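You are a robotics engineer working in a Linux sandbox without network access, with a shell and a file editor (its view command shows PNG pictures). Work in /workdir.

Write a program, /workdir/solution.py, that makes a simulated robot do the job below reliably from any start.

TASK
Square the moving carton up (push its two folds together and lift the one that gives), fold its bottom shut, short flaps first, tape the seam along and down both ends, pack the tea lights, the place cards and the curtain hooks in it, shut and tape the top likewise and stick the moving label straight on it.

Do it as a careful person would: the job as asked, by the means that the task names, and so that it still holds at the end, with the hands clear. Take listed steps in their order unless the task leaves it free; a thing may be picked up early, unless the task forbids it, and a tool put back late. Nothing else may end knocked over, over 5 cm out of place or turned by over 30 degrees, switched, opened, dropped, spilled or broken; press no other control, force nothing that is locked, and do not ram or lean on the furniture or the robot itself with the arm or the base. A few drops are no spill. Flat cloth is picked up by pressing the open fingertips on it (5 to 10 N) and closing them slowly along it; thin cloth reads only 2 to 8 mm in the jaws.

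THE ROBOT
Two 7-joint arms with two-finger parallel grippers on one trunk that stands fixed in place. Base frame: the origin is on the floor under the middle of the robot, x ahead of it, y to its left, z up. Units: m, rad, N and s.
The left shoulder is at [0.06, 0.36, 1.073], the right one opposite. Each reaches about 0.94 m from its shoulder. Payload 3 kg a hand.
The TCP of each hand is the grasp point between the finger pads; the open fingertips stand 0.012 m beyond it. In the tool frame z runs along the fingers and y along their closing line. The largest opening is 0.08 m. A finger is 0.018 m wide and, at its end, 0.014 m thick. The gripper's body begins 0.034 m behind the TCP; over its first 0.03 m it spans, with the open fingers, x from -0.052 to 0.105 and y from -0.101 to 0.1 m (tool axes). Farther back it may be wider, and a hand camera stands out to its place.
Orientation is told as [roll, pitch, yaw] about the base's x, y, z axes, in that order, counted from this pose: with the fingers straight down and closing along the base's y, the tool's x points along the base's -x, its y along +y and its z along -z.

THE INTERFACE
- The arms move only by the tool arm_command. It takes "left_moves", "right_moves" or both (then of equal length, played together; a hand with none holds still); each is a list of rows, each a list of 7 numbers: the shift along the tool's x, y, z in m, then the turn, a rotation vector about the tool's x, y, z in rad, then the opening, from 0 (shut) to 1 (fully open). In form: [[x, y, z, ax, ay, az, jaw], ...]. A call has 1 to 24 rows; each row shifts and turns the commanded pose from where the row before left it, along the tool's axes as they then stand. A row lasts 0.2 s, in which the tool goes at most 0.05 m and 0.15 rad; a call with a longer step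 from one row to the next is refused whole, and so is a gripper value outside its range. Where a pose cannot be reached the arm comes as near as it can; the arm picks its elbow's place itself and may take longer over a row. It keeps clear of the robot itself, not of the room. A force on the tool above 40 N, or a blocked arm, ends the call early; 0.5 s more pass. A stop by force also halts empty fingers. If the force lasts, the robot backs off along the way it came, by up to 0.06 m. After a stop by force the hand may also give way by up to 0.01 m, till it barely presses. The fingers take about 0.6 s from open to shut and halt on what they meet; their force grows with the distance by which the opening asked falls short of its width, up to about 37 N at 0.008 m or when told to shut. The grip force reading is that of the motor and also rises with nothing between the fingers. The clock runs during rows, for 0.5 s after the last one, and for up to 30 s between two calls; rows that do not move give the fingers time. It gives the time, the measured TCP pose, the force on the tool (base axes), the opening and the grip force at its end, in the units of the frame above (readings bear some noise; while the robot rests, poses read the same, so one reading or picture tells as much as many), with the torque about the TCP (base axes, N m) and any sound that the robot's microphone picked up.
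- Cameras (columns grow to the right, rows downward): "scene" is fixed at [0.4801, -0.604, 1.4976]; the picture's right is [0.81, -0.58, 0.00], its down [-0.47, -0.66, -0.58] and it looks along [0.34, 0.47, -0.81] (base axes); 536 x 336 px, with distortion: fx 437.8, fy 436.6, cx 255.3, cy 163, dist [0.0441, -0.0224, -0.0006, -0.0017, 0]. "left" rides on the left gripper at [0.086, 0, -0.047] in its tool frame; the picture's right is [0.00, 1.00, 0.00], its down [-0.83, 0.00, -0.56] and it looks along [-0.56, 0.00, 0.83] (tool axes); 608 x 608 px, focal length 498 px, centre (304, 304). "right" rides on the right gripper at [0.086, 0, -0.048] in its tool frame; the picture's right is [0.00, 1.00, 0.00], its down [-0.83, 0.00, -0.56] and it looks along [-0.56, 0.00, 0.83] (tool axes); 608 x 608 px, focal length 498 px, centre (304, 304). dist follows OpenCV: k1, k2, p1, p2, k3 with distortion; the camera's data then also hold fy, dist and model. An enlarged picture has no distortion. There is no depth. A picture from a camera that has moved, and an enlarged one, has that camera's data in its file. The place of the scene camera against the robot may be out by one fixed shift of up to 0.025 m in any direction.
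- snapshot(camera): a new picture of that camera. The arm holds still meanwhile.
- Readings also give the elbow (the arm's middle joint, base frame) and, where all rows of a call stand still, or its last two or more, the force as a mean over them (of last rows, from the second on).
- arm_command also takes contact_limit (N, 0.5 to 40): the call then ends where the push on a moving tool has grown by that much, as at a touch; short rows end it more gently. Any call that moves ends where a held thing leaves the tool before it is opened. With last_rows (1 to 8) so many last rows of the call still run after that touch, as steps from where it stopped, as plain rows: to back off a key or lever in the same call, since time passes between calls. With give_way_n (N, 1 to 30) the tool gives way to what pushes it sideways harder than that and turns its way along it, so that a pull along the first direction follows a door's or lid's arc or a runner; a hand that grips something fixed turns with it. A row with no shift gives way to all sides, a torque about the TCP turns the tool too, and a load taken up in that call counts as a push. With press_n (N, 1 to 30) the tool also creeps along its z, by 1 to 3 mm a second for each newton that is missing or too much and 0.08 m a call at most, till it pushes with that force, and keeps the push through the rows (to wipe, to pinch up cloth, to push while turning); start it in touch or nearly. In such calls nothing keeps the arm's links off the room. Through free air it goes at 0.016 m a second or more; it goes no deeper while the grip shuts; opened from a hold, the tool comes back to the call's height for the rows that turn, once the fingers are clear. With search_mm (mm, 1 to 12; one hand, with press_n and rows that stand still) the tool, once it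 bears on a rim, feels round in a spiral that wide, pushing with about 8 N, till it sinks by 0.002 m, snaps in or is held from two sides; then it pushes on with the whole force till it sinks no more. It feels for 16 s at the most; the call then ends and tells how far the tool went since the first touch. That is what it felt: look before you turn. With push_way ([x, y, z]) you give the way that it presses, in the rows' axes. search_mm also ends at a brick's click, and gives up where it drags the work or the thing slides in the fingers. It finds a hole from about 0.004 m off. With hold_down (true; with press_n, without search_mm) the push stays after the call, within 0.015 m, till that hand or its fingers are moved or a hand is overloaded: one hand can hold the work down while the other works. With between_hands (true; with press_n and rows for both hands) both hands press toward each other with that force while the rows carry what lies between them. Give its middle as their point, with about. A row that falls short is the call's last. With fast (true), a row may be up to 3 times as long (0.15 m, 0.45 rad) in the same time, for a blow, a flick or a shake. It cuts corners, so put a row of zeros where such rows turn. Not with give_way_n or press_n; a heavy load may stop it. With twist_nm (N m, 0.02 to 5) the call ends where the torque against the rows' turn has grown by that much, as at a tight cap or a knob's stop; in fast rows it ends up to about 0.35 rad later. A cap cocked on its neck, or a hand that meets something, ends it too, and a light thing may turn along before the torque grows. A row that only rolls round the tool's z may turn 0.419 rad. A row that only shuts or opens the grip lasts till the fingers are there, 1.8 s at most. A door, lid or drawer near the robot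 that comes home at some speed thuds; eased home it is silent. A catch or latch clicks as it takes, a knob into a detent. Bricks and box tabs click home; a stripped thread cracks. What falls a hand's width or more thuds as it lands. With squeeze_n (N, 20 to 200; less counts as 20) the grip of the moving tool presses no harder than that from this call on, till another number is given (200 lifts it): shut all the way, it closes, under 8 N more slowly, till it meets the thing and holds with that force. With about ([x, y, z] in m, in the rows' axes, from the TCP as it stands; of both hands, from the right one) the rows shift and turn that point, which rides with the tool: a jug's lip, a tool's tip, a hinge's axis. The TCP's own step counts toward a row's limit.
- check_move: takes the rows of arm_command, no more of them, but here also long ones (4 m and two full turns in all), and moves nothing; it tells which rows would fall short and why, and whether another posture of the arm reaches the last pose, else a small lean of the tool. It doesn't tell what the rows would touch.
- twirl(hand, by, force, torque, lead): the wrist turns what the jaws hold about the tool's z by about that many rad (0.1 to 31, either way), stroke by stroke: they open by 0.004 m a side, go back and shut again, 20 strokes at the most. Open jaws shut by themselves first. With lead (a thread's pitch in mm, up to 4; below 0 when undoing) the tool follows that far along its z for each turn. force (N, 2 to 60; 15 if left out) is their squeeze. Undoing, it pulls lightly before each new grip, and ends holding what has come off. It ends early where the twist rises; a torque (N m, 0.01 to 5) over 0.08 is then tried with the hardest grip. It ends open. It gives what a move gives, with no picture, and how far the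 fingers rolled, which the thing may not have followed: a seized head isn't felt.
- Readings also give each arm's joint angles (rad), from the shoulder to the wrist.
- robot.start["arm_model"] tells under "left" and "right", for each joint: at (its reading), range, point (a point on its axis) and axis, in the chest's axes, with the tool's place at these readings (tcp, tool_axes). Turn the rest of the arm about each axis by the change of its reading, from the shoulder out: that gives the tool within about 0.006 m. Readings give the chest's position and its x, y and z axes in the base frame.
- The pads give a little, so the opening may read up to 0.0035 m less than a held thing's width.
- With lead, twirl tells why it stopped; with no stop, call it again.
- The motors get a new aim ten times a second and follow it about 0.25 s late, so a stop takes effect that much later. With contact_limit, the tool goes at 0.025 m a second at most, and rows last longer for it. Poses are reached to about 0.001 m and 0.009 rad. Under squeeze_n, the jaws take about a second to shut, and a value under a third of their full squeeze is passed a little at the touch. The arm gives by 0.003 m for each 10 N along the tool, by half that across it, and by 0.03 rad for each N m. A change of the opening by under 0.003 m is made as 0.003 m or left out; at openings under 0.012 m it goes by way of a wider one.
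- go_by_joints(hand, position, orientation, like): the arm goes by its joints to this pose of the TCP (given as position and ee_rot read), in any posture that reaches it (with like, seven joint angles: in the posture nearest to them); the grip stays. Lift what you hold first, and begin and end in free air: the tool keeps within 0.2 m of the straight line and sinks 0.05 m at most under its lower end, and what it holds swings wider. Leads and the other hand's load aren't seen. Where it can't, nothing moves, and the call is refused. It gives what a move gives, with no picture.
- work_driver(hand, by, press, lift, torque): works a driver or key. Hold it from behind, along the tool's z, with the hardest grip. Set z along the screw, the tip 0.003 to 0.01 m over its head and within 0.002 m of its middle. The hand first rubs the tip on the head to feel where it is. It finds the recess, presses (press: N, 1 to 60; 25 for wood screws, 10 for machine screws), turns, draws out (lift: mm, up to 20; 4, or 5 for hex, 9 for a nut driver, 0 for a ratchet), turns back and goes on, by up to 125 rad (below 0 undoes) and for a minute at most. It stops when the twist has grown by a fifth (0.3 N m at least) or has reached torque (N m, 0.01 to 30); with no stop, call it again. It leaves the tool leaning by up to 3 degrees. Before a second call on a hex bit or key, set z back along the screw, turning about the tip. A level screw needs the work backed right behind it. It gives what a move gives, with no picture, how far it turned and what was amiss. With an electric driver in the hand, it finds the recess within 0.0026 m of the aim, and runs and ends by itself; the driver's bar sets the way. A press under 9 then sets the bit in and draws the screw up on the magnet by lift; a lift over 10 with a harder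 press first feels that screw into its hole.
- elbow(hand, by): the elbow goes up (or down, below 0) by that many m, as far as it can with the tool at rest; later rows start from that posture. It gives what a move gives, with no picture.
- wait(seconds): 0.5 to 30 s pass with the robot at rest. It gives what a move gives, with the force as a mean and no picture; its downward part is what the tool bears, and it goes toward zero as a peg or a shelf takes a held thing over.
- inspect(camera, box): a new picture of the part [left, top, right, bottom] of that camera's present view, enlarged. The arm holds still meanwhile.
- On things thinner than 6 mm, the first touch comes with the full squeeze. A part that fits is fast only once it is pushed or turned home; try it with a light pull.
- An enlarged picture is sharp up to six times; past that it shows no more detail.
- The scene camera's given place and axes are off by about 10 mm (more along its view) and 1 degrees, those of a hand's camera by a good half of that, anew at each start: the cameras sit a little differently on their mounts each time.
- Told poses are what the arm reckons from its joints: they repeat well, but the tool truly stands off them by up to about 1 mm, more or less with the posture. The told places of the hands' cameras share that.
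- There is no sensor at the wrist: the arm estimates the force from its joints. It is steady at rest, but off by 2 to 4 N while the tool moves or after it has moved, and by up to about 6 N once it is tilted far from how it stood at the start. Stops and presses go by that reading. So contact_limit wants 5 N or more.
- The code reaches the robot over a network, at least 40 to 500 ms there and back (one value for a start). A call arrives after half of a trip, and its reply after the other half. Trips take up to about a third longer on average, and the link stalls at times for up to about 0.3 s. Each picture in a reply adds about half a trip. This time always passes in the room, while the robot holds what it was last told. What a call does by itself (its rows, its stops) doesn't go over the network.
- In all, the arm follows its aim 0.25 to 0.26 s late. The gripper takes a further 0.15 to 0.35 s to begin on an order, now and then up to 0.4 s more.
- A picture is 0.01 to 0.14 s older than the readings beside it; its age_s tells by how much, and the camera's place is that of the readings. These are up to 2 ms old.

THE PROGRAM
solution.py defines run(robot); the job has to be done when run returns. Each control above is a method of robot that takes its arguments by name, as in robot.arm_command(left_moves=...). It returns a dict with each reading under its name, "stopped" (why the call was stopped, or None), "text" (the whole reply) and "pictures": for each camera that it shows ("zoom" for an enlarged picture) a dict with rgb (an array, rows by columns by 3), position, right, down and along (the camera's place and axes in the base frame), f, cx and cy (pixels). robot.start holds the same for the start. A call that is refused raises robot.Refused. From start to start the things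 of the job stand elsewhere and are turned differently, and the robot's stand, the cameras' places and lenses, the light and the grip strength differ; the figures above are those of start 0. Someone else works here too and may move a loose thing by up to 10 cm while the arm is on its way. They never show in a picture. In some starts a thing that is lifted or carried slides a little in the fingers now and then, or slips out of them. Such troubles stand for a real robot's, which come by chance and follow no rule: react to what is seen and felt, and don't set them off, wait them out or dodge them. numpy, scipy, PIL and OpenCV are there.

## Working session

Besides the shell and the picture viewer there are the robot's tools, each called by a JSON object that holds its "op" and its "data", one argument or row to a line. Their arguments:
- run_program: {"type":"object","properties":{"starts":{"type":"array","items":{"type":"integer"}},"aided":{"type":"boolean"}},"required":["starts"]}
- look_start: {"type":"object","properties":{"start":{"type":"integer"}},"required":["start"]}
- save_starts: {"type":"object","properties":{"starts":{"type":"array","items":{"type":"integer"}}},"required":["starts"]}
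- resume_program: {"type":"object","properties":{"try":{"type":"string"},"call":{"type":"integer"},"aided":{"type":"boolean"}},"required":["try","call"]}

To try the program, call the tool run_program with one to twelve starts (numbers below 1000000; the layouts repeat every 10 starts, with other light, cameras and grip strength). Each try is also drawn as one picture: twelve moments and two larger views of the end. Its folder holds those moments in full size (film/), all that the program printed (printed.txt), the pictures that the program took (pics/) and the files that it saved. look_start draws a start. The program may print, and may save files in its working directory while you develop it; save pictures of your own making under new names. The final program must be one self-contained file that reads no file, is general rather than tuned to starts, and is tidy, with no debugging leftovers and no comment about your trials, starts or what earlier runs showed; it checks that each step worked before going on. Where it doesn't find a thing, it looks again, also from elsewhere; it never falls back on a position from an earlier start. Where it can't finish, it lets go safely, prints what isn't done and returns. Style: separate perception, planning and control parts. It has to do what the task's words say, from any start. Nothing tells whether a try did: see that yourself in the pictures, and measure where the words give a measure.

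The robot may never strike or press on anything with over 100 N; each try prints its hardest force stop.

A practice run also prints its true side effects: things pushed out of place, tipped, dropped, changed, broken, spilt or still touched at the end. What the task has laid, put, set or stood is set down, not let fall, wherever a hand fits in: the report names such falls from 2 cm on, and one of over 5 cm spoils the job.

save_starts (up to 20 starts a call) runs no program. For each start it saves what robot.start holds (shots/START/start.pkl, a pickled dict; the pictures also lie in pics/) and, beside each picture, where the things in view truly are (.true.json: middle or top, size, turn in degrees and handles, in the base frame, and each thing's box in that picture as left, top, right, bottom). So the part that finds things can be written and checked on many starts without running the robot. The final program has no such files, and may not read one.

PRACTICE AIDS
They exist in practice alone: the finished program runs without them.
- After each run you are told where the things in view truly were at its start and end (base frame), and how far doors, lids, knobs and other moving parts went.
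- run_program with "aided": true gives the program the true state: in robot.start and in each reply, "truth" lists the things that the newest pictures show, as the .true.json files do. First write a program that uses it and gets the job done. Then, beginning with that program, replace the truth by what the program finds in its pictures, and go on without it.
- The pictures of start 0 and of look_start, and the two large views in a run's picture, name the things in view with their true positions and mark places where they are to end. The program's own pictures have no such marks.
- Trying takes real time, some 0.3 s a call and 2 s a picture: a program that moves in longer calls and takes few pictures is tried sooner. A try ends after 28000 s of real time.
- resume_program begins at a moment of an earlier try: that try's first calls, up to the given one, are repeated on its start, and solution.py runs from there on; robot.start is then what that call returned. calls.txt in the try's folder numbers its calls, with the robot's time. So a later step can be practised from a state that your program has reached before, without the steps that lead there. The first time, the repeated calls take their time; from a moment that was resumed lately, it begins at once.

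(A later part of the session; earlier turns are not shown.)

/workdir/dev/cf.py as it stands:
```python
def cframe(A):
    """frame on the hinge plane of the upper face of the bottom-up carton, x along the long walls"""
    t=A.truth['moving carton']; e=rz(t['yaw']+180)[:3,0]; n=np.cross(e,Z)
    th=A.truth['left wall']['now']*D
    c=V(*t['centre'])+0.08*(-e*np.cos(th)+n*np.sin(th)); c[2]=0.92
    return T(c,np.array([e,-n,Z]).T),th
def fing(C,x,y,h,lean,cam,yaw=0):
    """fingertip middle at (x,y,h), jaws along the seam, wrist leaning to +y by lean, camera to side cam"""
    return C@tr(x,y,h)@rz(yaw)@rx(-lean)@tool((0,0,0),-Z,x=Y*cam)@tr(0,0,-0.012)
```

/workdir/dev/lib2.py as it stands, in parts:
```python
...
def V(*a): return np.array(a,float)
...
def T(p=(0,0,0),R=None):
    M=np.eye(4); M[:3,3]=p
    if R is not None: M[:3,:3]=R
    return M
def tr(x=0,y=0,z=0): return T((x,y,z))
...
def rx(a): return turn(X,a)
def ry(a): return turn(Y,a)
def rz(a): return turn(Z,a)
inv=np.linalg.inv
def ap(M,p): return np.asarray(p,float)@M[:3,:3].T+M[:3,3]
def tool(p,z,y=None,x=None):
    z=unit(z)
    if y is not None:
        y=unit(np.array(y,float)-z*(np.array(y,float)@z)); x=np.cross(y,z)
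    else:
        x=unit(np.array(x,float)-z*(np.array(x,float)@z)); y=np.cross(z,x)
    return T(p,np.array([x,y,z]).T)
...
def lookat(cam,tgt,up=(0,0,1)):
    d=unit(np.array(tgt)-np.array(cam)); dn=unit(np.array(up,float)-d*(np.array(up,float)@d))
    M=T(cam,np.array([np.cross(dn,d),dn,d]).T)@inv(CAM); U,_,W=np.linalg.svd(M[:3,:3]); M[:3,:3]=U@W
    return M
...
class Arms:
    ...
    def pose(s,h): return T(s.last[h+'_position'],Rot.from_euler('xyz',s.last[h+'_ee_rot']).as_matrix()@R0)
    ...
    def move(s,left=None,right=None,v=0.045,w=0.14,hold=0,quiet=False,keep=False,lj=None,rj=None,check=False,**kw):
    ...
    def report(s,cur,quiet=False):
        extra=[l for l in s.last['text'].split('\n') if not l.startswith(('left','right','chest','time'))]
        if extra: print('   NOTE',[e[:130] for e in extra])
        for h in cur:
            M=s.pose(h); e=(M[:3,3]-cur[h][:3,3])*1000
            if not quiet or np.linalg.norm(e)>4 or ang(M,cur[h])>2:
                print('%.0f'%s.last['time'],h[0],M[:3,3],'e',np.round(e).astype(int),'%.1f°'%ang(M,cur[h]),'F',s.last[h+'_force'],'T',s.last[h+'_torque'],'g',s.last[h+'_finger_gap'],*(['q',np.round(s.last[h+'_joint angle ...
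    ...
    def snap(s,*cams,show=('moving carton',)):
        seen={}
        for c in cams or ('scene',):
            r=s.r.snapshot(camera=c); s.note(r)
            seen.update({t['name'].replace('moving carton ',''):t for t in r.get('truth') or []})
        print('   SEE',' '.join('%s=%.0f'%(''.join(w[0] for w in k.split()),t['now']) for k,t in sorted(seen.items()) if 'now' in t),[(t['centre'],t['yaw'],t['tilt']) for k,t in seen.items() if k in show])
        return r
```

{"op": "resume_program", "data": {
  "try": "runs/020_start10",
  "call": 35,
  "aided": true
}}

```text
start 10: the program ran to its end; ended at 84 s after 27 calls; force stops 2, the hardest at 58 N; side effects: none; picture: runs/021_start10/film.png
truly, at the start (base frame, m): moving carton middle [0.738, -0.127, 0.742], turned -94.0 degrees; tea lights middle [0.657, 0.07, 0.77], turned -7.0 degrees; moving carton inside top [0.693, -0.124, 0.823], turned -94.0 degrees; place cards middle [0.636, 0.19, 0.764], turned -93.0 degrees; curtain hooks middle [0.721, 0.186, 0.766], turned -84.0 degrees; moving label middle [0.851, 0.138, 0.824], turned -89.0 degrees; moving carton back bottom flap middle [0.637, -0.281, 0.751], turned to 0.0 degrees (shut 90.0, open 0.0); moving carton back wall middle [0.728, -0.286, 0.751], turned to 178.0 degrees (shut 90.0, open 0.0); moving carton front bottom flap middle [0.647, -0.121, 0.742], turned to 0.0 degrees (shut 90.0, open 0.0); black felt board middle [0.771, 0.147, 0.744], turned -89.0 degrees; moving carton back top flap middle [0.819, -0.292, 0.751], turned to 0.0 degrees (shut 90.0, open 0.0); moving carton left bottom flap middle [0.652, -0.091, 0.748], turned to 0.0 degrees (shut 90.0, open 0.0); moving carton left wall middle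 [0.74, -0.097, 0.748], turned to 2.0 degrees (shut 90.0, open 0.0); red tape gun middle [0.749, -0.506, 0.769], turned -11.0 degrees; moving carton front top flap middle [0.829, -0.132, 0.742], turned to 0.0 degrees (shut 90.0, open 0.0); moving carton left top flap middle [0.827, -0.102, 0.748], turned to 0.0 degrees (shut 90.0, open 0.0)
truly, at the end (base frame, m): moving carton middle [0.729, -0.12, 0.871], turned -174.0 degrees; tea lights middle [0.657, 0.07, 0.77], turned -7.0 degrees; moving carton inside top [0.738, -0.201, 0.916], turned -174.0 degrees; place cards middle [0.636, 0.19, 0.764], turned -93.0 degrees; curtain hooks middle [0.721, 0.186, 0.766], turned -84.0 degrees; moving label middle [0.851, 0.138, 0.824], turned -89.0 degrees; moving carton right bottom flap middle [0.582, -0.204, 0.959], turned to 1.4 degrees (shut 90.0, open 0.0); moving carton back bottom flap middle [0.655, -0.266, 0.963], turned to -1.2 degrees (shut 90.0, open 0.0); moving carton front bottom flap middle [0.729, -0.119, 0.963], turned to -1.3 degrees (shut 90.0, open 0.0); moving carton left bottom flap middle [0.802, -0.181, 0.959], turned to 1.3 degrees (shut 90.0, open 0.0); moving carton right wall middle [0.581, -0.203, 0.871], turned to 55.9 degrees (shut 90.0, open 0.0); moving carton back wall middle [0.655, -0.265, 0.871], turned to 124.1 degrees (shut 90.0, open 0.0); moving carton left wall middle [0.803, -0.182, 0.871], turned to 55.9 degrees (shut 90.0, open 0.0); moving carton right top flap middle [0.581, -0.203, 0.784], turned to 0.6 degrees (shut 90.0, open 0.0); moving carton back top flap middle [0.655, -0.265, 0.78], turned to -0.1 degrees (shut 90.0, open 0.0); moving carton front top flap middle [0.729, -0.121, 0.78], turned to 1.1 degrees (shut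 90.0, open 0.0)
truly, parts that move: moving carton back bottom flap turns from 90 (shut) to 0 (open) degrees: 0 at the start, -1.3 to 0 on the way, -1.2 at the end; moving carton back wall turns from 90 (shut) to 0 (open) degrees: 178 at the start, 113.9 to 178 on the way, 124.1 at the end; moving carton front bottom flap turns from 90 (shut) to 0 (open) degrees: 0 at the start, -1.3 to 0 on the way, -1.3 at the end; moving carton back top flap turns from 90 (shut) to 0 (open) degrees: 0 at the start, -0.7 to 0.9 on the way, -0.1 at the end; moving carton left bottom flap turns from 90 (shut) to 0 (open) degrees: 0 at the start, 0 to 4.8 on the way, 1.3 at the end; moving carton left wall turns from 90 (shut) to 0 (open) degrees: 2 at the start, 2 to 66.1 on the way, 55.9 at the end; moving carton front top flap turns from 90 (shut) to 0 (open) degrees: 0 at the start, 0 to 1.3 on the way, 1.1 at the end; moving carton left top flap turns from 90 (shut) to 0 (open) degrees: 0 at the start, 0 to 0 on the way, 0 at the end
   SEE bbf=0 btf=-0 bw=114 fbf=0 ftf=1 lbf=-0 ltf=0 lw=66 rbf=-0 rtf=1 rw=66 [([0.654, -0.141, 0.871], -122.0, 90)]
63 r [ 0.643 -0.258  0.989] e [0 0 0] 0.2° F [1.4, 0.6, 0.1] T [-0.05, 0.08, 0.04] g 0.0032
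   SEE bbf=0 btf=-1 bw=122 fbf=0 lbf=-0 ltf=0 lw=58 rbf=-0 rtf=1 rw=58 [([0.747, -0.132, 0.871], 172.0, 90)]
72 r [ 0.729 -0.191  0.977] e [1 0 3] 0.5° F [4.3, 0.9, 5.6] T [-0.3, 0.2, 0.25] g 0.08
   SEE bbf=-1 btf=0 bw=121 fbf=-0 ftf=1 lbf=5 ltf=0 lw=59 rbf=-0 rw=59 [([0.701, -0.118, 0.871], 177.0, 90)]
   NOTE ['stops so far: 1, the hardest at 48 N', 'stopped in row 4 (right hand): the force on the tool passed its limit at 48 N (the readings are from after the stop); the commande']
73 r [ 0.727 -0.192  0.974] e [-4 -1 55] 3.2° F [3.0, 0.8, 8.6] T [-0.4, 0.27, 0.24] g 0.08 q [ 0.6  0.5 -0.5  1.7  0.8  0.9  1.4]
   SEE bbf=-1 btf=1 bw=122 fbf=-1 ftf=0 lbf=3 ltf=0 lw=58 rbf=-0 rw=58 [([0.697, -0.118, 0.872], 178.0, 90)]
   NOTE ['stops so far: 1, the hardest at 48 N']
74 r [ 0.696 -0.187  1.037] e [ 0 -1 -4] 1.2° F [1.5, 0.6, 0.4] T [0.03, 0.02, 0.23] g 0.08
   SEE bbf=-1 btf=1 bw=123 fbf=-1 ftf=0 lbf=1 ltf=0 lw=57 rbf=-0 rw=57 [([0.688, -0.113, 0.871], -178.0, 90)]
   NOTE ['stops so far: 1, the hardest at 48 N']
   NOTE ['stops so far: 1, the hardest at 48 N']
81 r [ 0.615 -0.177  0.974] e [ 0 -1  0] 0.3° F [-0.8, 0.6, -0.3] T [-0.01, -0.13, 0.19] g 0.08
   SEE bbf=-1 btf=1 bw=123 fbf=-1 ftf=0 lbf=1 lw=57 rbf=2 rtf=1 rw=57 [([0.721, -0.117, 0.871], -176.0, 90)]
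   NOTE ['stops so far: 2, the hardest at 58 N', 'stopped in row 3 (right hand): the force on the tool passed its limit at 58 N (the readings are from after the stop); the commande']
82 r [ 0.62  -0.176  0.971] e [ 7  1 52] 3.2° F [1.4, 0.1, 0.9] T [0.12, -0.06, 0.07] g 0.08 q [-0.8  0.4  1.1  2.1  0.1  0.8  1.7]
   SEE bbf=-1 btf=-0 bw=124 fbf=-1 ftf=1 lbf=1 lw=56 rbf=1 rtf=1 rw=56 [([0.728, -0.118, 0.871], -175.0, 90)]
   NOTE ['stops so far: 2, the hardest at 58 N']
   SEE bbf=-1 btf=-0 bw=124 fbf=-1 ftf=1 lbf=1 lw=56 rbf=1 rtf=1 rw=56 [([0.729, -0.12, 0.871], -174.0, 90)]
```

```bash
cd /workdir; cat runs/021_start10/calls.txt | sed -n '35,50p' | tr '\n' ';'; ls runs/021_start10/pics | grep png | tail -14 | tr '\n' ' '; python3 dev/show.py 400 3 last -13 -12 -6
```

```text
35 52.1 s snapshot;36 52.2 s snapshot;37 54.8 s arm_command;38 56.6 s arm_command;39 62.8 s arm_command;40 64.6 s arm_command;41 65.8 s arm_command;42 65.8 s snapshot;43 69.1 s arm_command;44 71.7 s arm_command;45 71.8 s snapshot;46 71.9 s snapshot;47 73.2 s arm_command;48 73.3 s snapshot;49 73.4 s snapshot;50 74.5 s arm_command;048_scene.png 055_left.png 059_left.png 060_right.png 062_left.png 063_right.png 066_left.png 067_right.png 071_left.png 072_right.png 074_left.png 075_right.png 077_left.png 078_right.png /workdir/runs/021_start10 (1200, 400)
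```

View /workdir/v/a.png

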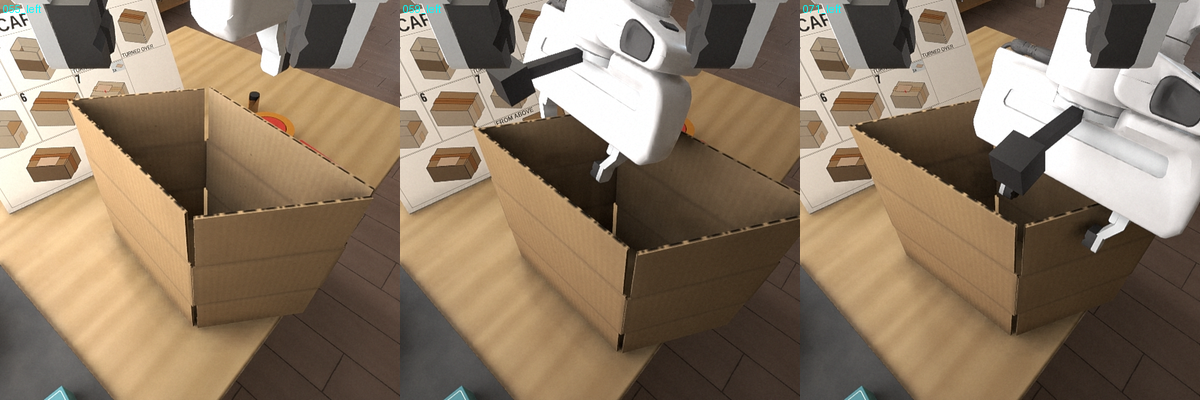

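```bash
cd /workdir; sed -i "s/if not l.startswith(('left','right','chest','time'))/if not l.startswith(('left','right','chest','time','stops so far'))/" dev/lib2.py; cat > dev/e3.py <<'EOF'
def diag(th): return np.hypot(0.22+0.16*np.cos(th*D),0.16*np.sin(th*D))
def run(robot):
    A=Arms(robot); Q=rz(-4)
    a=ap(A.pose('left'),(-0.009,0,0.012)); c=ap(A.pose('right'),(0.009,0,0.012)); m=(a+c)/2
    def hands(m,L,el,ll,lr,roll=0,spin=0,e=1):
        F=T(m)@Q@ry(roll); u=V(0,-np.cos(el*D),np.sin(el*D))
        return (F@T(-u*L/2)@rx(-ll)@tool((0,0,0),-Z,x=Y)@tr(0.009*e,0,-0.012), F@T(u*L/2)@ry(-spin)@rx(lr)@tool((0,0,0),-Z,x=Y)@tr(-0.009*e,0,-0.012))
    def go(*specs,**kw):
        H=[hands(*s) for s in specs]
        A.move(left=[h[0] for h in H],right=[h[1] for h in H],keep=True,**kw)
    off=-0.006
    go((m,diag(38)+off,15,9,12),(m+Z*0.03,diag(42)+off,14,9,20),(m+Z*0.1,diag(46)+off,10,20,30),(m+Z*0.15,diag(52)+off,5,40,45),(m+Z*0.17,diag(60)+off,0,60,60),v=0.015,w=0.08,quiet=True)
    m=m+Z*0.17
    go((m,diag(80)+off,0,88,88),v=0.01,hold=3); A.move(rj=0,keep=True,hold=3); A.snap('scene')
    go((m,diag(84)+off,0,88,88,40,10),(m+V(-0.04,0,-0.02),diag(88)+off,0,88,88,70,20),v=0.02,w=0.1); A.snap('scene')
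    m=V(m[0]-0.05,m[1],0.872)
    go((m+Z*0.03,diag(90)+off,0,88,88,90,28),(m,diag(90)+off,0,88,88,90,28),v=0.01,w=0.1); A.snap('scene')
    for th in (130,145,155):
        go((m,diag(th)+0.003,0,88,88,90,28),v=0.008,hold=3); A.snap('scene')
    go((m,diag(90)+0.04,0,88,88,90,28),v=0.01,hold=5); A.snap('scene')
    robot.wait(seconds=20); A.snap('scene')
EOF
cat dev/lib2.py dev/e3.py > solution.py
```

```text
(no output)
```

{"op": "resume_program", "data": {
  "try": "runs/010_start10",
  "call": 21,
  "aided": true
}}

```text
start 10: the program ran to its end; ended at 74 s after 18 calls; force stops 1, the hardest at 46 N; side effects: tea lights is still touched; picture: runs/022_start10/film.png
truly, at the start (base frame, m): moving carton middle [0.738, -0.127, 0.742], turned -94.0 degrees; tea lights middle [0.657, 0.07, 0.77], turned -7.0 degrees; moving carton inside top [0.693, -0.124, 0.823], turned -94.0 degrees; place cards middle [0.636, 0.19, 0.764], turned -93.0 degrees; curtain hooks middle [0.721, 0.186, 0.766], turned -84.0 degrees; moving label middle [0.851, 0.138, 0.824], turned -89.0 degrees; moving carton back bottom flap middle [0.637, -0.281, 0.751], turned to 0.0 degrees (shut 90.0, open 0.0); moving carton back wall middle [0.728, -0.286, 0.751], turned to 178.0 degrees (shut 90.0, open 0.0); moving carton front bottom flap middle [0.647, -0.121, 0.742], turned to 0.0 degrees (shut 90.0, open 0.0); black felt board middle [0.771, 0.147, 0.744], turned -89.0 degrees; moving carton back top flap middle [0.819, -0.292, 0.751], turned to 0.0 degrees (shut 90.0, open 0.0); moving carton left bottom flap middle [0.652, -0.091, 0.748], turned to 0.0 degrees (shut 90.0, open 0.0); moving carton left wall middle [0.74, -0.097, 0.748], turned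 to 2.0 degrees (shut 90.0, open 0.0); red tape gun middle [0.749, -0.506, 0.769], turned -11.0 degrees; moving carton front top flap middle [0.829, -0.132, 0.742], turned to 0.0 degrees (shut 90.0, open 0.0); moving carton left top flap middle [0.827, -0.102, 0.748], turned to 0.0 degrees (shut 90.0, open 0.0)
truly, at the end (base frame, m): moving carton middle [0.609, -0.154, 0.871], turned -137.0 degrees; place cards middle [0.635, 0.191, 0.764], turned -93.0 degrees; curtain hooks middle [0.721, 0.186, 0.766], turned -84.0 degrees; moving label middle [0.851, 0.138, 0.824], turned -89.0 degrees; moving carton left wall middle [0.752, -0.131, 0.871], turned to 96.4 degrees (shut 90.0, open 0.0); moving carton right wall middle [0.589, -0.284, 0.871], turned to 96.4 degrees (shut 90.0, open 0.0); moving carton back wall middle [0.733, -0.26, 0.871], turned to 83.6 degrees (shut 90.0, open 0.0); moving carton left bottom flap middle [0.752, -0.131, 0.959], turned to 0.0 degrees (shut 90.0, open 0.0); moving carton right top flap middle [0.589, -0.283, 0.784], turned to -0.0 degrees (shut 90.0, open 0.0); moving carton left top flap middle [0.752, -0.131, 0.784], turned to 0.0 degrees (shut 90.0, open 0.0); moving carton right bottom flap middle [0.589, -0.283, 0.959], turned to -0.0 degrees (shut 90.0, open 0.0); moving carton back top flap middle [0.732, -0.26, 0.78], turned to 0.8 degrees (shut 90.0, open 0.0); moving carton back bottom flap middle [0.733, -0.26, 0.963], turned to 0.0 degrees (shut 90.0, open 0.0); moving carton front bottom flap middle [0.609, -0.154, 0.963], turned to 0.0 degrees (shut 90.0, open 0.0); moving carton front top flap middle [0.609, -0.154, 0.78], turned to 0.3 degrees (shut 90.0, open 0.0); red tape gun middle [0.749, -0.506, 0.769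], turned -11.0 degrees
truly, parts that move: moving carton back bottom flap turns from 90 (shut) to 0 (open) degrees: 0 at the start, 0 to 0 on the way, 0 at the end; moving carton back wall turns from 90 (shut) to 0 (open) degrees: 178 at the start, 45 to 178 on the way, 83.6 at the end; moving carton front bottom flap turns from 90 (shut) to 0 (open) degrees: 0 at the start, 0 to 0.1 on the way, 0 at the end; moving carton back top flap turns from 90 (shut) to 0 (open) degrees: 0 at the start, -0.3 to 0.9 on the way, 0.8 at the end; moving carton left bottom flap turns from 90 (shut) to 0 (open) degrees: 0 at the start, 0 to 0 on the way, 0 at the end; moving carton left wall turns from 90 (shut) to 0 (open) degrees: 2 at the start, 2 to 135.1 on the way, 96.4 at the end; moving carton front top flap turns from 90 (shut) to 0 (open) degrees: 0 at the start, -0.1 to 0.3 on the way, 0.3 at the end; moving carton left top flap turns from 90 (shut) to 0 (open) degrees: 0 at the start, 0 to 0 on the way, 0 at the end
36 l [ 0.742 -0.053  0.951] e [-1 -2  0] 0.2° F [-0.6, 1.1, 1.0] T [0.31, 0.15, -0.23] g 0.0482
36 r [ 0.721 -0.36   0.949] e [ 1  2 -1] 0.1° F [1.8, -1.3, -1.7] T [0.33, -0.11, 0.38] g 0.048
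38 r [ 0.721 -0.36   0.95 ] e [ 1  2 -1] 0.2° F [2.4, -0.9, -1.5] T [0.28, -0.26, 0.43] g 0.0
   SEE bbf=0 btf=0 bw=93 fbf=0 ftf=0 lbf=0 ltf=0 lw=87 rbf=-0 [([0.734, -0.153, 0.887], -96.0, 38)]
42 l [ 0.693 -0.061  0.937] e [-1 -2  0] 0.2° F [2.2, 0.4, 1.1] T [0.33, -0.02, -0.6] g 0.0482
42 r [ 0.675 -0.351  0.932] e [ 0  2 -1] 0.3° F [2.7, -1.0, 2.8] T [-0.01, -0.12, 0.5] g 0.0
   SEE bbf=0 btf=0 bw=86 fbf=0 lbf=0 ltf=0 lw=94 rbf=-0 rtf=-0 rw=94 [([0.622, -0.153, 0.913], -133.0, 75)]
44 l [ 0.682 -0.066  0.879] e [-1 -5  7] 1.5° F [0.4, -1.5, 17.7] T [1.6, 0.23, -0.24] g 0.0482
44 r [ 0.664 -0.349  0.867] e [ 0  2 -1] 0.3° F [1.8, -1.1, 1.3] T [0.23, -0.24, 0.36] g 0.0
   SEE bbf=0 btf=-0 bw=82 fbf=0 ftf=0 lbf=0 ltf=0 lw=98 rbf=-0 rw=98 [([0.605, -0.157, 0.873], -136.0, 90)]
47 l [ 0.679 -0.11   0.873] e [-1 -2  1] 0.2° F [0.8, 1.0, 1.9] T [0.22, 0.13, -0.25] g 0.0482
47 r [ 0.668 -0.302  0.867] e [ 1  3 -1] 0.3° F [1.3, -1.8, 0.1] T [0.25, -0.13, 0.39] g 0.0
   SEE bbf=0 btf=-0 bw=48 fbf=0 ftf=-0 lbf=0 ltf=0 lw=132 rbf=-0 [([0.591, -0.186, 0.871], -146.0, 90)]
49 l [ 0.685 -0.116  0.873] e [ 7 13  1] 1.1° F [4.1, 27.3, 4.5] T [0.09, 0.19, -0.06] g 0.0482
49 r [ 0.669 -0.297  0.867] e [  1 -13  -1] 0.4° F [-1.4, -27.1, 3.9] T [0.16, -0.16, 0.67] g 0.0
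   SEE bbf=0 btf=1 bw=45 fbf=0 ftf=-0 lbf=0 ltf=0 lw=135 rbf=-0 [([0.595, -0.187, 0.871], -149.0, 90)]
   NOTE ['stopped in row 3 (right hand): the force on the tool passed its limit at 46 N (the readings are from after the stop); the commande']
50 l [ 0.691 -0.116  0.872] e [13 26  0] 1.6° F [2.7, 5.7, -0.2] T [0.39, 0.18, -0.41] g 0.0482
50 r [ 0.669 -0.298  0.866] e [  0 -27  -2] 0.5° F [1.4, -3.5, 0.9] T [0.13, -0.23, 0.48] g 0.0019
   SEE bbf=0 btf=1 bw=45 fbf=0 ftf=0 lbf=0 ltf=0 lw=135 rbf=-0 [([0.598, -0.183, 0.872], -151.0, 90)]
53 l [ 0.683 -0.039  0.873] e [-1 -1  1] 0.3° F [1.5, -2.4, 1.0] T [0.32, 0.05, -0.49] g 0.0482
53 r [ 0.662 -0.373  0.869] e [0 1 1] 0.3° F [2.6, 5.0, 0.4] T [0.26, -0.16, 0.54] g 0.0
   SEE bbf=0 btf=1 bw=84 fbf=0 ftf=0 lbf=0 ltf=0 lw=96 rbf=-0 rw=96 [([0.609, -0.154, 0.871], -137.0, 90)]
   SEE bbf=0 btf=1 bw=84 fbf=0 ftf=0 lbf=0 ltf=0 lw=96 rbf=-0 rw=96 [([0.609, -0.154, 0.871], -137.0, 90)]
```

```bash
cd /workdir; python3 dev/show.py 330 4 last -8:130,0,460,260 -7:130,0,460,260 -6:130,0,460,260 -5:130,0,460,260 -4:130,0,460,260 -3:130,0,460,260 -2:130,0,460,260
```

```text
/workdir/runs/022_start10 (1320, 520)
```

View /workdir/v/a.png

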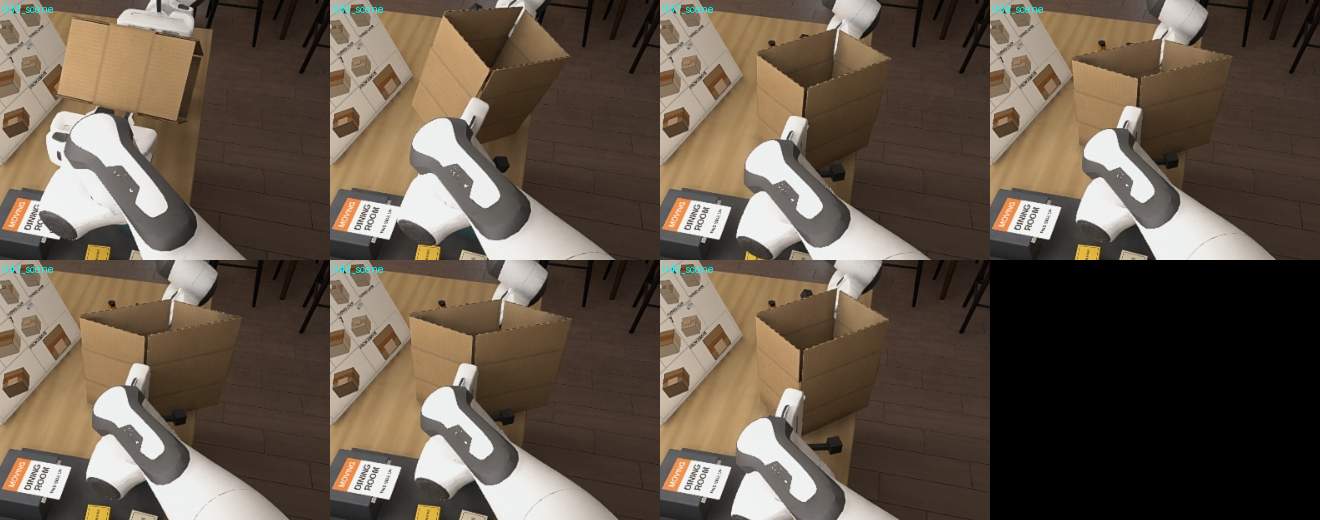

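```bash
cd /workdir; tail -1 runs/022_start10/calls.txt; cat > dev/e3.py <<'EOF'
def run(robot):
    A=Arms(robot)
    A.move(left=tr(0,0.01,0.22)@A.pose('left'),quiet=True); A.move(right=[tr(0,-0.02,0.0)@A.pose('right')@rz(-30),tr(0,-0.02,0.22)@A.pose('right')@rz(-50)],quiet=True)
    A.move(left=lookat((0.52,0.0,1.22),(0.69,-0.19,0.92)),right=tool((0.66,-0.36,1.1),-Z,x=-X),quiet=True)
    A.snap('scene','left')
    C,th=cframe(A)
    G=C@tool((-0.08*np.cos(th),-0.08*np.sin(th),0.069),-Z,x=-X)
    A.move(right=[tr(0,0,0.08)@G,G],rj=0.5,quiet=True); A.move(rj=0,hold=2,quiet=True)
    C2=tr(0.69,-0.19,0.92)@rz(-8)
    g=inv(C)@G; y0=np.arctan2(C[1,0],C[0,0])/D
    A.move(right=[T(C[:3,3]+(C2[:3,3]-C[:3,3])*u)@rz(y0+(-8-y0)*u)@g for u in np.linspace(0,1,8)],v=0.015,w=0.08,hold=2,quiet=True)
    A.move(rj=0.5,hold=2,quiet=True); A.move(right=tr(0,0,0.1)@A.cmd['right'],quiet=True)
    A.snap('left')
    for sg in (1,):
        C,th=cframe(A)
        P=lambda s,h,y=0.0,lean=0: fing(C,sg*(0.11-s),y,h,-lean,1)
        A.move(right=[P(0,0.11),P(0,0.088)],rj=0,quiet=True)
        for h in (0.080,0.078,0.076): A.move(right=P(0,h),v=0.004,hold=3,keep=True)
        for a in (15,30,45):
            A.move(right=[P(0.078*np.sin(b*D),0.078*np.cos(b*D)-0.002+0.002*np.sin(b*D)) for b in (a-10,a-5,a)],v=0.008,hold=2,keep=True); A.snap('left')
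EOF
cat dev/lib2.py dev/cf.py dev/e3.py > solution.py
```

```text
39 74.0 s snapshot
```

{"op": "resume_program", "data": {
  "try": "runs/022_start10",
  "call": 39,
  "aided": true
}}

```text
start 10: the program ran to its end; ended at 106 s after 21 calls; force stops 1, the hardest at 46 N; side effects: moving carton left bottom is still touched; picture: runs/023_start10/film.png
truly, at the start (base frame, m): moving carton middle [0.738, -0.127, 0.742], turned -94.0 degrees; tea lights middle [0.657, 0.07, 0.77], turned -7.0 degrees; moving carton inside top [0.693, -0.124, 0.823], turned -94.0 degrees; place cards middle [0.636, 0.19, 0.764], turned -93.0 degrees; curtain hooks middle [0.721, 0.186, 0.766], turned -84.0 degrees; moving label middle [0.851, 0.138, 0.824], turned -89.0 degrees; moving carton back bottom flap middle [0.637, -0.281, 0.751], turned to 0.0 degrees (shut 90.0, open 0.0); moving carton back wall middle [0.728, -0.286, 0.751], turned to 178.0 degrees (shut 90.0, open 0.0); moving carton front bottom flap middle [0.647, -0.121, 0.742], turned to 0.0 degrees (shut 90.0, open 0.0); black felt board middle [0.771, 0.147, 0.744], turned -89.0 degrees; moving carton back top flap middle [0.819, -0.292, 0.751], turned to 0.0 degrees (shut 90.0, open 0.0); moving carton left bottom flap middle [0.652, -0.091, 0.748], turned to 0.0 degrees (shut 90.0, open 0.0); moving carton left wall middle [0.74, -0.097, 0.748], turned to 2.0 degrees (shut 90.0, open 0.0); red tape gun middle [0.749, -0.506, 0.769], turned -11.0 degrees; moving carton front top flap middle [0.829, -0.132, 0.742], turned to 0.0 degrees (shut 90.0, open 0.0); moving carton left top flap middle [0.827, -0.102, 0.748], turned to 0.0 degrees (shut 90.0, open 0.0)
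truly, at the end (base frame, m): moving carton middle [0.715, -0.109, 0.872], turned 172.0 degrees; tea lights middle [0.643, 0.1, 0.77], turned 42.0 degrees; moving carton inside top [0.704, -0.19, 0.916], turned 172.0 degrees; place cards middle [0.635, 0.191, 0.764], turned -93.0 degrees; curtain hooks middle [0.721, 0.186, 0.766], turned -84.0 degrees; moving label middle [0.851, 0.138, 0.824], turned -89.0 degrees; moving carton left bottom flap middle [0.784, -0.2, 0.949], turned to 41.2 degrees (shut 90.0, open 0.0); moving carton front bottom flap middle [0.715, -0.109, 0.963], turned to 0.0 degrees (shut 90.0, open 0.0); moving carton back bottom flap middle [0.685, -0.27, 0.963], turned to -0.1 degrees (shut 90.0, open 0.0); moving carton left wall middle [0.81, -0.205, 0.871], turned to 87.0 degrees (shut 90.0, open 0.0); moving carton back wall middle [0.684, -0.27, 0.872], turned to 93.0 degrees (shut 90.0, open 0.0); moving carton right bottom flap middle [0.589, -0.174, 0.96], turned to -0.0 degrees (shut 90.0, open 0.0); moving carton right wall middle [0.589, -0.174, 0.872], turned to 87.0 degrees (shut 90.0, open 0.0); moving carton left top flap middle [0.81, -0.205, 0.784], turned to 0.0 degrees (shut 90.0, open 0.0); moving carton front top flap middle [0.714, -0.109, 0.781], turned to -0.2 degrees (shut 90.0, open 0.0); moving carton back top flap middle [0.684, -0.269, 0.78], turned to 1.1 degrees (shut 90.0, open 0.0)
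truly, parts that move: moving carton back bottom flap turns from 90 (shut) to 0 (open) degrees: 0 at the start, -0.2 to 0 on the way, -0.1 at the end; moving carton back wall turns from 90 (shut) to 0 (open) degrees: 178 at the start, 45 to 178 on the way, 93 at the end; moving carton front bottom flap turns from 90 (shut) to 0 (open) degrees: 0 at the start, 0 to 0.1 on the way, 0 at the end; moving carton back top flap turns from 90 (shut) to 0 (open) degrees: 0 at the start, -0.3 to 1.1 on the way, 1.1 at the end; moving carton left bottom flap turns from 90 (shut) to 0 (open) degrees: 0 at the start, 0 to 41.2 on the way, 41.2 at the end; moving carton left wall turns from 90 (shut) to 0 (open) degrees: 2 at the start, 2 to 135.1 on the way, 87 at the end; moving carton front top flap turns from 90 (shut) to 0 (open) degrees: 0 at the start, -0.2 to 0.7 on the way, -0.2 at the end; moving carton left top flap turns from 90 (shut) to 0 (open) degrees: 0 at the start, 0 to 0 on the way, 0 at the end
   SEE bbf=0 btf=1 bw=84 fbf=0 ftf=0 lbf=0 ltf=0 lw=96 rbf=-0 rtf=-0 rw=96 [([0.609, -0.154, 0.871], -137.0, 90)]
   SEE bbf=-0 btf=-0 bw=93 fbf=0 lbf=0 ltf=0 lw=87 rbf=-0 rtf=-0 rw=87 [([0.717, -0.108, 0.871], 172.0, 90)]
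98 r [ 0.811 -0.202  1.012] e [0 0 0] 0.2° F [0.8, 0.1, 1.4] T [0.12, 0.05, 0.21] g 0.0
99 r [ 0.811 -0.202  1.011] e [0 0 1] 0.2° F [0.6, 0.3, 2.5] T [0.1, -0.01, 0.18] g 0.0
101 r [ 0.811 -0.202  1.011] e [0 0 3] 0.2° F [0.6, 0.3, 4.6] T [0.1, -0.01, 0.18] g 0.0
102 r [ 0.791 -0.199  1.009] e [0 0 3] 0.2° F [5.4, 2.0, 3.5] T [-0.11, 0.18, 0.16] g 0.0
   SEE bbf=-0 btf=0 bw=93 fbf=0 ftf=0 lbf=12 ltf=0 lw=87 rbf=-0 rw=87 [([0.714, -0.108, 0.871], 172.0, 90)]
104 r [ 0.773 -0.196  1.003] e [0 1 5] 0.2° F [5.3, 1.6, 5.2] T [-0.12, 0.27, -0.01] g 0.0
   SEE bbf=-0 btf=1 bw=93 fbf=0 ftf=0 lbf=26 ltf=0 lw=87 rbf=-0 rw=87 [([0.714, -0.108, 0.871], 172.0, 90)]
106 r [ 0.756 -0.193  0.992] e [-1  1  5] 0.2° F [-0.1, 1.4, 9.4] T [0.07, 0.11, 0.09] g 0.0
   SEE bbf=-0 btf=1 bw=93 fbf=0 ftf=-0 lbf=41 ltf=0 lw=87 rbf=-0 rw=87 [([0.715, -0.109, 0.872], 172.0, 90)]
```

```bash
cd /workdir; tail -1 runs/023_start10/calls.txt; cat > dev/e3.py <<'EOF'
def run(robot):
    A=Arms(robot); A.snap('left')
    C,th=cframe(A)
    for sg in (1,-1):
        P=lambda s,h,y=0.0,lean=0: fing(C,sg*(0.11-s),y,h,-lean,1)
        arc=lambda b,y=0,lean=0: P(0.078*np.sin(b*D),0.078*np.cos(b*D)+0.002*np.sin(b*D)+0.009*np.sin(lean*D),y,lean)
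        if sg<0:
            A.move(right=[P(0,0.11),P(0,0.085)],quiet=True); A.move(right=[arc(b) for b in range(0,46,5)],v=0.008,keep=True)
        A.move(right=[arc(55,0.003,10),arc(65,0.006,20),arc(75,0.01,30),arc(85,0.01,30)],v=0.01,hold=2); A.snap('left','right')
        A.move(right=[P(0.075,0.07,0.01,30),P(0.03,0.07,0.01,30),P(0.028,0.04,0.01,30)],quiet=True); A.snap('left','right')
        for s,h in ((0.036,0.007),(0.036,-0.004),(0.034,-0.012),(0.033,-0.017)):
            A.move(right=P(s,h,0.01,30),v=0.008,hold=2,keep=True); A.snap('left','right')
        A.move(right=P(0.04,0.11,0.01,30),quiet=True); A.snap('left','right')
        C,th=cframe(A)
EOF
cat dev/lib2.py dev/cf.py dev/e3.py > solution.py
```

```text
60 105.8 s snapshot
```

{"op": "resume_program", "data": {
  "try": "runs/023_start10",
  "call": 60,
  "aided": true
}}

```text
start 10: the program ran to its end; ended at 137 s after 45 calls; force stops 3, the hardest at 46 N; side effects: none; picture: runs/024_start10/film.png
truly, at the start (base frame, m): moving carton middle [0.738, -0.127, 0.742], turned -94.0 degrees; tea lights middle [0.657, 0.07, 0.77], turned -7.0 degrees; moving carton inside top [0.693, -0.124, 0.823], turned -94.0 degrees; place cards middle [0.636, 0.19, 0.764], turned -93.0 degrees; curtain hooks middle [0.721, 0.186, 0.766], turned -84.0 degrees; moving label middle [0.851, 0.138, 0.824], turned -89.0 degrees; moving carton back bottom flap middle [0.637, -0.281, 0.751], turned to 0.0 degrees (shut 90.0, open 0.0); moving carton back wall middle [0.728, -0.286, 0.751], turned to 178.0 degrees (shut 90.0, open 0.0); moving carton front bottom flap middle [0.647, -0.121, 0.742], turned to 0.0 degrees (shut 90.0, open 0.0); black felt board middle [0.771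, 0.147, 0.744], turned -89.0 degrees; moving carton back top flap middle [0.819, -0.292, 0.751], turned to 0.0 degrees (shut 90.0, open 0.0); moving carton left bottom flap middle [0.652, -0.091, 0.748], turned to 0.0 degrees (shut 90.0, open 0.0); moving carton left wall middle [0.74, -0.097, 0.748], turned to 2.0 degrees (shut 90.0, open 0.0); red tape gun middle [0.749, -0.506, 0.769], turned -11.0 degrees; moving carton front top flap middle [0.829, -0.132, 0.742], turned to 0.0 degrees (shut 90.0, open 0.0); moving carton left top flap middle [0.827, -0.102, 0.748], turned to 0.0 degrees (shut 90.0, open 0.0)
truly, at the end (base frame, m): moving carton middle [0.684, -0.102, 0.871], turned 175.0 degrees; tea lights middle [0.643, 0.1, 0.77], turned 42.0 degrees; moving carton inside top [0.677, -0.184, 0.916], turned 175.0 degrees; place cards middle [0.635, 0.191, 0.764], turned -93.0 degrees; curtain hooks middle [0.721, 0.186, 0.766], turned -84.0 degrees; moving label middle [0.851, 0.138, 0.824], turned -89.0 degrees; moving carton right bottom flap middle [0.581, -0.176, 0.955], turned to 26.1 degrees (shut 90.0, open 0.0); moving carton front bottom flap middle [0.684, -0.102, 0.963], turned to -0.7 degrees (shut 90.0, open 0.0); moving carton back bottom flap middle [0.665, -0.264, 0.963], turned to 0.3 degrees (shut 90.0, open 0.0); moving carton left bottom flap middle [0.751, -0.189, 0.939], turned to 59.9 degrees (shut 90.0, open 0.0); moving carton right wall middle [0.563, -0.174, 0.871], turned to 88.0 degrees (shut 90.0, open 0.0); moving carton back wall middle [0.665, -0.265, 0.871], turned to 92.0 degrees (shut 90.0, open 0.0); moving carton left wall middle [0.786, -0.193, 0.871], turned to 88.0 degrees (shut 90.0, open 0.0); moving carton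 right top flap middle [0.563, -0.173, 0.784], turned to -0.0 degrees (shut 90.0, open 0.0); moving carton front top flap middle [0.684, -0.103, 0.78], turned to 1.5 degrees (shut 90.0, open 0.0); moving carton back top flap middle [0.665, -0.264, 0.78], turned to 1.3 degrees (shut 90.0, open 0.0)
truly, parts that move: moving carton back bottom flap turns from 90 (shut) to 0 (open) degrees: 0 at the start, -1.7 to 2.3 on the way, 0.3 at the end; moving carton back wall turns from 90 (shut) to 0 (open) degrees: 178 at the start, 83.6 to 178 on the way, 92 at the end; moving carton front bottom flap turns from 90 (shut) to 0 (open) degrees: 0 at the start, -0.7 to 0 on the way, -0.7 at the end; moving carton back top flap turns from 90 (shut) to 0 (open) degrees: 0 at the start, 0 to 3.8 on the way, 1.3 at the end; moving carton left bottom flap turns from 90 (shut) to 0 (open) degrees: 0 at the start, 0 to 109.2 on the way, 59.9 at the end; moving carton left wall turns from 90 (shut) to 0 (open) degrees: 2 at the start, 2 to 96.4 on the way, 88 at the end; moving carton front top flap turns from 90 (shut) to 0 (open) degrees: 0 at the start, -0.2 to 1.5 on the way, 1.5 at the end; moving carton left top flap turns from 90 (shut) to 0 (open) degrees: 0 at the start, 0 to 0 on the way, -0 at the end
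.026] e [  0  -5 -15] 2.4° F [2.1, 0.5, -0.9] T [0.07, 0.11, 0.27] g 0.0 q [-0.2  0.6  0.3  1.5  0.4  1.   1.6]
   SEE bbf=-0 btf=1 bw=92 fbf=-1 ftf=0 lbf=60 ltf=-0 lw=88 rbf=-0 rtf=0 rw=88 [([0.712, -0.109, 0.871], 171.0, 90)]
120 r [ 0.674 -0.184  1.034] e [ 87 -14  17] 15.4° F [2.3, 1.3, 0.3] T [-0.04, 0.21, 0.13] g 0.0 q [-0.   0.3  0.3  1.9  0.2  0.9  1.8]
123 r [ 0.729 -0.184  1.008] e [87 -5 19] 15.3° F [-0.8, -0.2, -0.9] T [0.06, -0.18, 0.19] g 0.0 q [-0.1  0.5  0.4  1.6  0.1  1.   1.9]
126 r [ 0.669 -0.181  0.986] e [ 4 -3 42] 18.5° F [2.7, 1.0, -1.1] T [0.08, 0.23, 0.1] g 0.0 q [-0.4  0.4  0.7  1.9 -0.1  0.8  2. ]
   SEE bbf=-0 btf=1 bw=92 fbf=-1 ftf=0 lbf=60 ltf=-0 lw=88 rbf=-0 rtf=0 rw=88 [([0.712, -0.109, 0.871], 171.0, 90)]
   NOTE ['stopped in row 6 (right hand): the force on the tool passed its limit at 40 N (the readings are from after the stop); the commande']
128 r [ 0.617 -0.17   0.977] e [1 1 6] 0.5° F [3.1, 1.7, 1.4] T [-0.12, 0.02, 0.24] g 0.0093
   SEE bbf=-0 btf=1 bw=92 fbf=-1 ftf=0 lbf=60 ltf=-0 lw=88 rbf=-1 rtf=0 rw=88 [([0.711, -0.109, 0.871], 172.0, 90)]
131 r [ 0.627 -0.174  0.948] e [ 3 -2 10] 2.1° F [5.1, 0.1, 23.1] T [-1.13, 0.28, 0.22] g 0.0 q [-0.6  0.4  0.9  2.2  0.3  0.5  1.7]
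   SEE bbf=0 btf=2 bw=92 fbf=-1 ftf=-0 lbf=74 ltf=-0 lw=88 rbf=58 rtf=0 rw=88 [([0.672, -0.103, 0.894], 172.0, 90)]
132 r [ 0.629 -0.176  0.944] e [ 6 -4 17] 4.3° F [10.8, 0.5, 35.7] T [-2.41, 0.7, 0.65] g 0.0 q [-0.6  0.4  0.9  2.2  0.2  0.5  1.7]
   SEE bbf=2 btf=2 bw=91 fbf=-1 ftf=-0 lbf=75 ltf=-0 lw=89 rbf=61 rtf=0 rw=89 [([0.67, -0.103, 0.894], 173.0, 90)]
   NOTE ['stopped in row 2 (right hand): the force on the tool passed its limit at 44 N (the readings are from after the stop); the commande']
134 r [ 0.63  -0.177  0.945] e [ 8 -6 26] 5.5° F [1.5, 0.8, 4.4] T [-0.2, 0.07, 0.27] g 0.0 q [-0.6  0.4  0.8  2.2  0.2  0.6  1.7]
   SEE bbf=1 btf=3 bw=91 fbf=-1 ftf=1 lbf=72 ltf=-0 lw=89 rbf=60 rtf=0 rw=89 [([0.669, -0.102, 0.892], 173.0, 90)]
   NOTE ['stopped in row 5 (right hand): the force on the tool passed its limit at 46 N (the readings are from after the stop); the commande']
135 r [ 0.631 -0.177  0.943] e [10 -6 30] 6.1° F [2.1, 1.4, 5.7] T [-0.17, 0.19, 0.2] g 0.0 q [-0.5  0.4  0.8  2.2  0.2  0.6  1.7]
   SEE bbf=1 btf=3 bw=91 fbf=-1 ftf=2 lbf=72 ltf=-0 lw=89 rbf=61 rtf=0 rw=89 [([0.667, -0.101, 0.891], 175.0, 90)]
   SEE bbf=0 btf=1 bw=92 fbf=-1 ftf=2 lbf=60 ltf=-0 lw=88 rbf=26 rtf=-0 rw=88 [([0.684, -0.102, 0.871], 175.0, 90)]
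```

```bash
cd /workdir; head -20 runs/024_start10/printed.txt | cut -c1-190; ls runs/024_start10/pics | grep png | tail -30 | tr '\n' ' '; python3 dev/show.py 380 4 last -28 -22 -18 -10
```

```text
   SEE bbf=-0 btf=1 bw=93 fbf=0 ftf=-0 lbf=41 ltf=0 lw=87 rbf=-0 rtf=-0 rw=87 [([0.715, -0.109, 0.872], 172.0, 90)]
109 r [ 0.733 -0.189  0.941] e [ 0 -1 -3] 0.3° F [0.1, -0.1, 3.8] T [0.09, -0.13, 0.22] g 0.0
   SEE bbf=-2 btf=0 bw=92 fbf=-1 ftf=1 lbf=86 ltf=-0 lw=88 rbf=-0 rtf=0 rw=88 [([0.719, -0.108, 0.871], 172.0, 90)]
   SEE bbf=-2 btf=0 bw=93 fbf=-1 ftf=1 lbf=48 ltf=-0 lw=87 rbf=-0 rtf=0 rw=87 [([0.71, -0.106, 0.871], 172.0, 90)]
112 r [ 0.773 -0.193  0.939] e [0 1 1] 0.4° F [-1.4, 1.1, 3.1] T [0.21, 0.06, 0.11] g 0.0
   SEE bbf=-2 btf=0 bw=92 fbf=-1 ftf=1 lbf=84 ltf=-0 lw=88 rbf=-0 rtf=0 rw=88 [([0.71, -0.106, 0.872], 172.0, 90)]
114 r [ 0.774 -0.193  0.93 ] e [0 0 4] 0.3° F [-2.0, 0.6, 8.3] T [0.02, -0.2, 0.15] g 0.0
   SEE bbf=-2 btf=0 bw=92 fbf=-1 ftf=1 lbf=98 ltf=-0 lw=88 rbf=-0 rtf=0 rw=88 [([0.711, -0.106, 0.872], 172.0, 90)]
116 r [ 0.776 -0.194  0.927] e [1 0 9] 1.4° F [-3.2, 1.8, 18.4] T [-0.81, 0.0, 0.14] g 0.0
   SEE bbf=0 btf=0 bw=92 fbf=-1 ftf=1 lbf=106 ltf=-0 lw=88 rbf=-0 rtf=0 rw=88 [([0.713, -0.106, 0.873], 172.0, 90)]
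117 r [ 0.777 -0.194  0.926] e [ 0  0 13] 2.3° F [-3.4, 2.8, 24.5] T [-1.41, 0.31, 0.06] g 0.0 q [-0.1  0.7  0.3  1.5  0.4  0.8  1.6]
   SEE bbf=1 btf=1 bw=92 fbf=-1 ftf=0 lbf=109 ltf=-0 lw=88 rbf=-0 rtf=0 rw=88 [([0.714, -0.107, 0.873], 171.0, 90)]
119 r [ 0.77  -0.199  1.026] e [  0  -5 -15] 2.4° F [2.1, 0.5, -0.9] T [0.07, 0.11, 0.27] g 0.0 q [-0.2  0.6  0.3  1.5  0.4  1.   1.6]
   SEE bbf=-0 btf=1 bw=92 fbf=-1 ftf=0 lbf=60 ltf=-0 lw=88 rbf=-0 rtf=0 rw=88 [([0.712, -0.109, 0.871], 171.0, 90)]
120 r [ 0.674 -0.184  1.034] e [ 87 -14  17] 15.4° F [2.3, 1.3, 0.3] T [-0.04, 0.21, 0.13] g 0.0 q [-0.   0.3  0.3  1.9  0.2  0.9  1.8]
123 r [ 0.729 -0.184  1.008] e [87 -5 19] 15.3° F [-0.8, -0.2, -0.9] T [0.06, -0.18, 0.19] g 0.0 q [-0.1  0.5  0.4  1.6  0.1  1.   1.9]
126 r [ 0.669 -0.181  0.986] e [ 4 -3 42] 18.5° F [2.7, 1.0, -1.1] T [0.08, 0.23, 0.1] g 0.0 q [-0.4  0.4  0.7  1.9 -0.1  0.8  2. ]
   SEE bbf=-0 btf=1 bw=92 fbf=-1 ftf=0 lbf=60 ltf=-0 lw=88 rbf=-0 rtf=0 rw=88 [([0.712, -0.109, 0.871], 171.0, 90)]
   NOTE ['stopped in row 6 (right hand): the force on the tool passed its limit at 40 N (the readings are from after the stop); the commande']
128 r [ 0.617 -0.17   0.977] e [1 1 6] 0.5° F [3.1, 1.7, 1.4] T [-0.12, 0.02, 0.24] g 0.0093
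079_left.png 080_left.png 083_left.png 084_right.png 086_left.png 087_right.png 089_left.png 090_right.png 092_left.png 093_right.png 096_left.png 097_right.png 099_left.png 100_right.png 102_left.png 103_right.png 108_left.png 109_right.png 111_left.png 112_right.png 115_left.png 116_right.png 118_left.png 119_right.png 121_left.png 122_right.png 124_left.png 125_right.png 127_left.png 128_right.png /workdir/runs/024_start10 (1520, 380)
```

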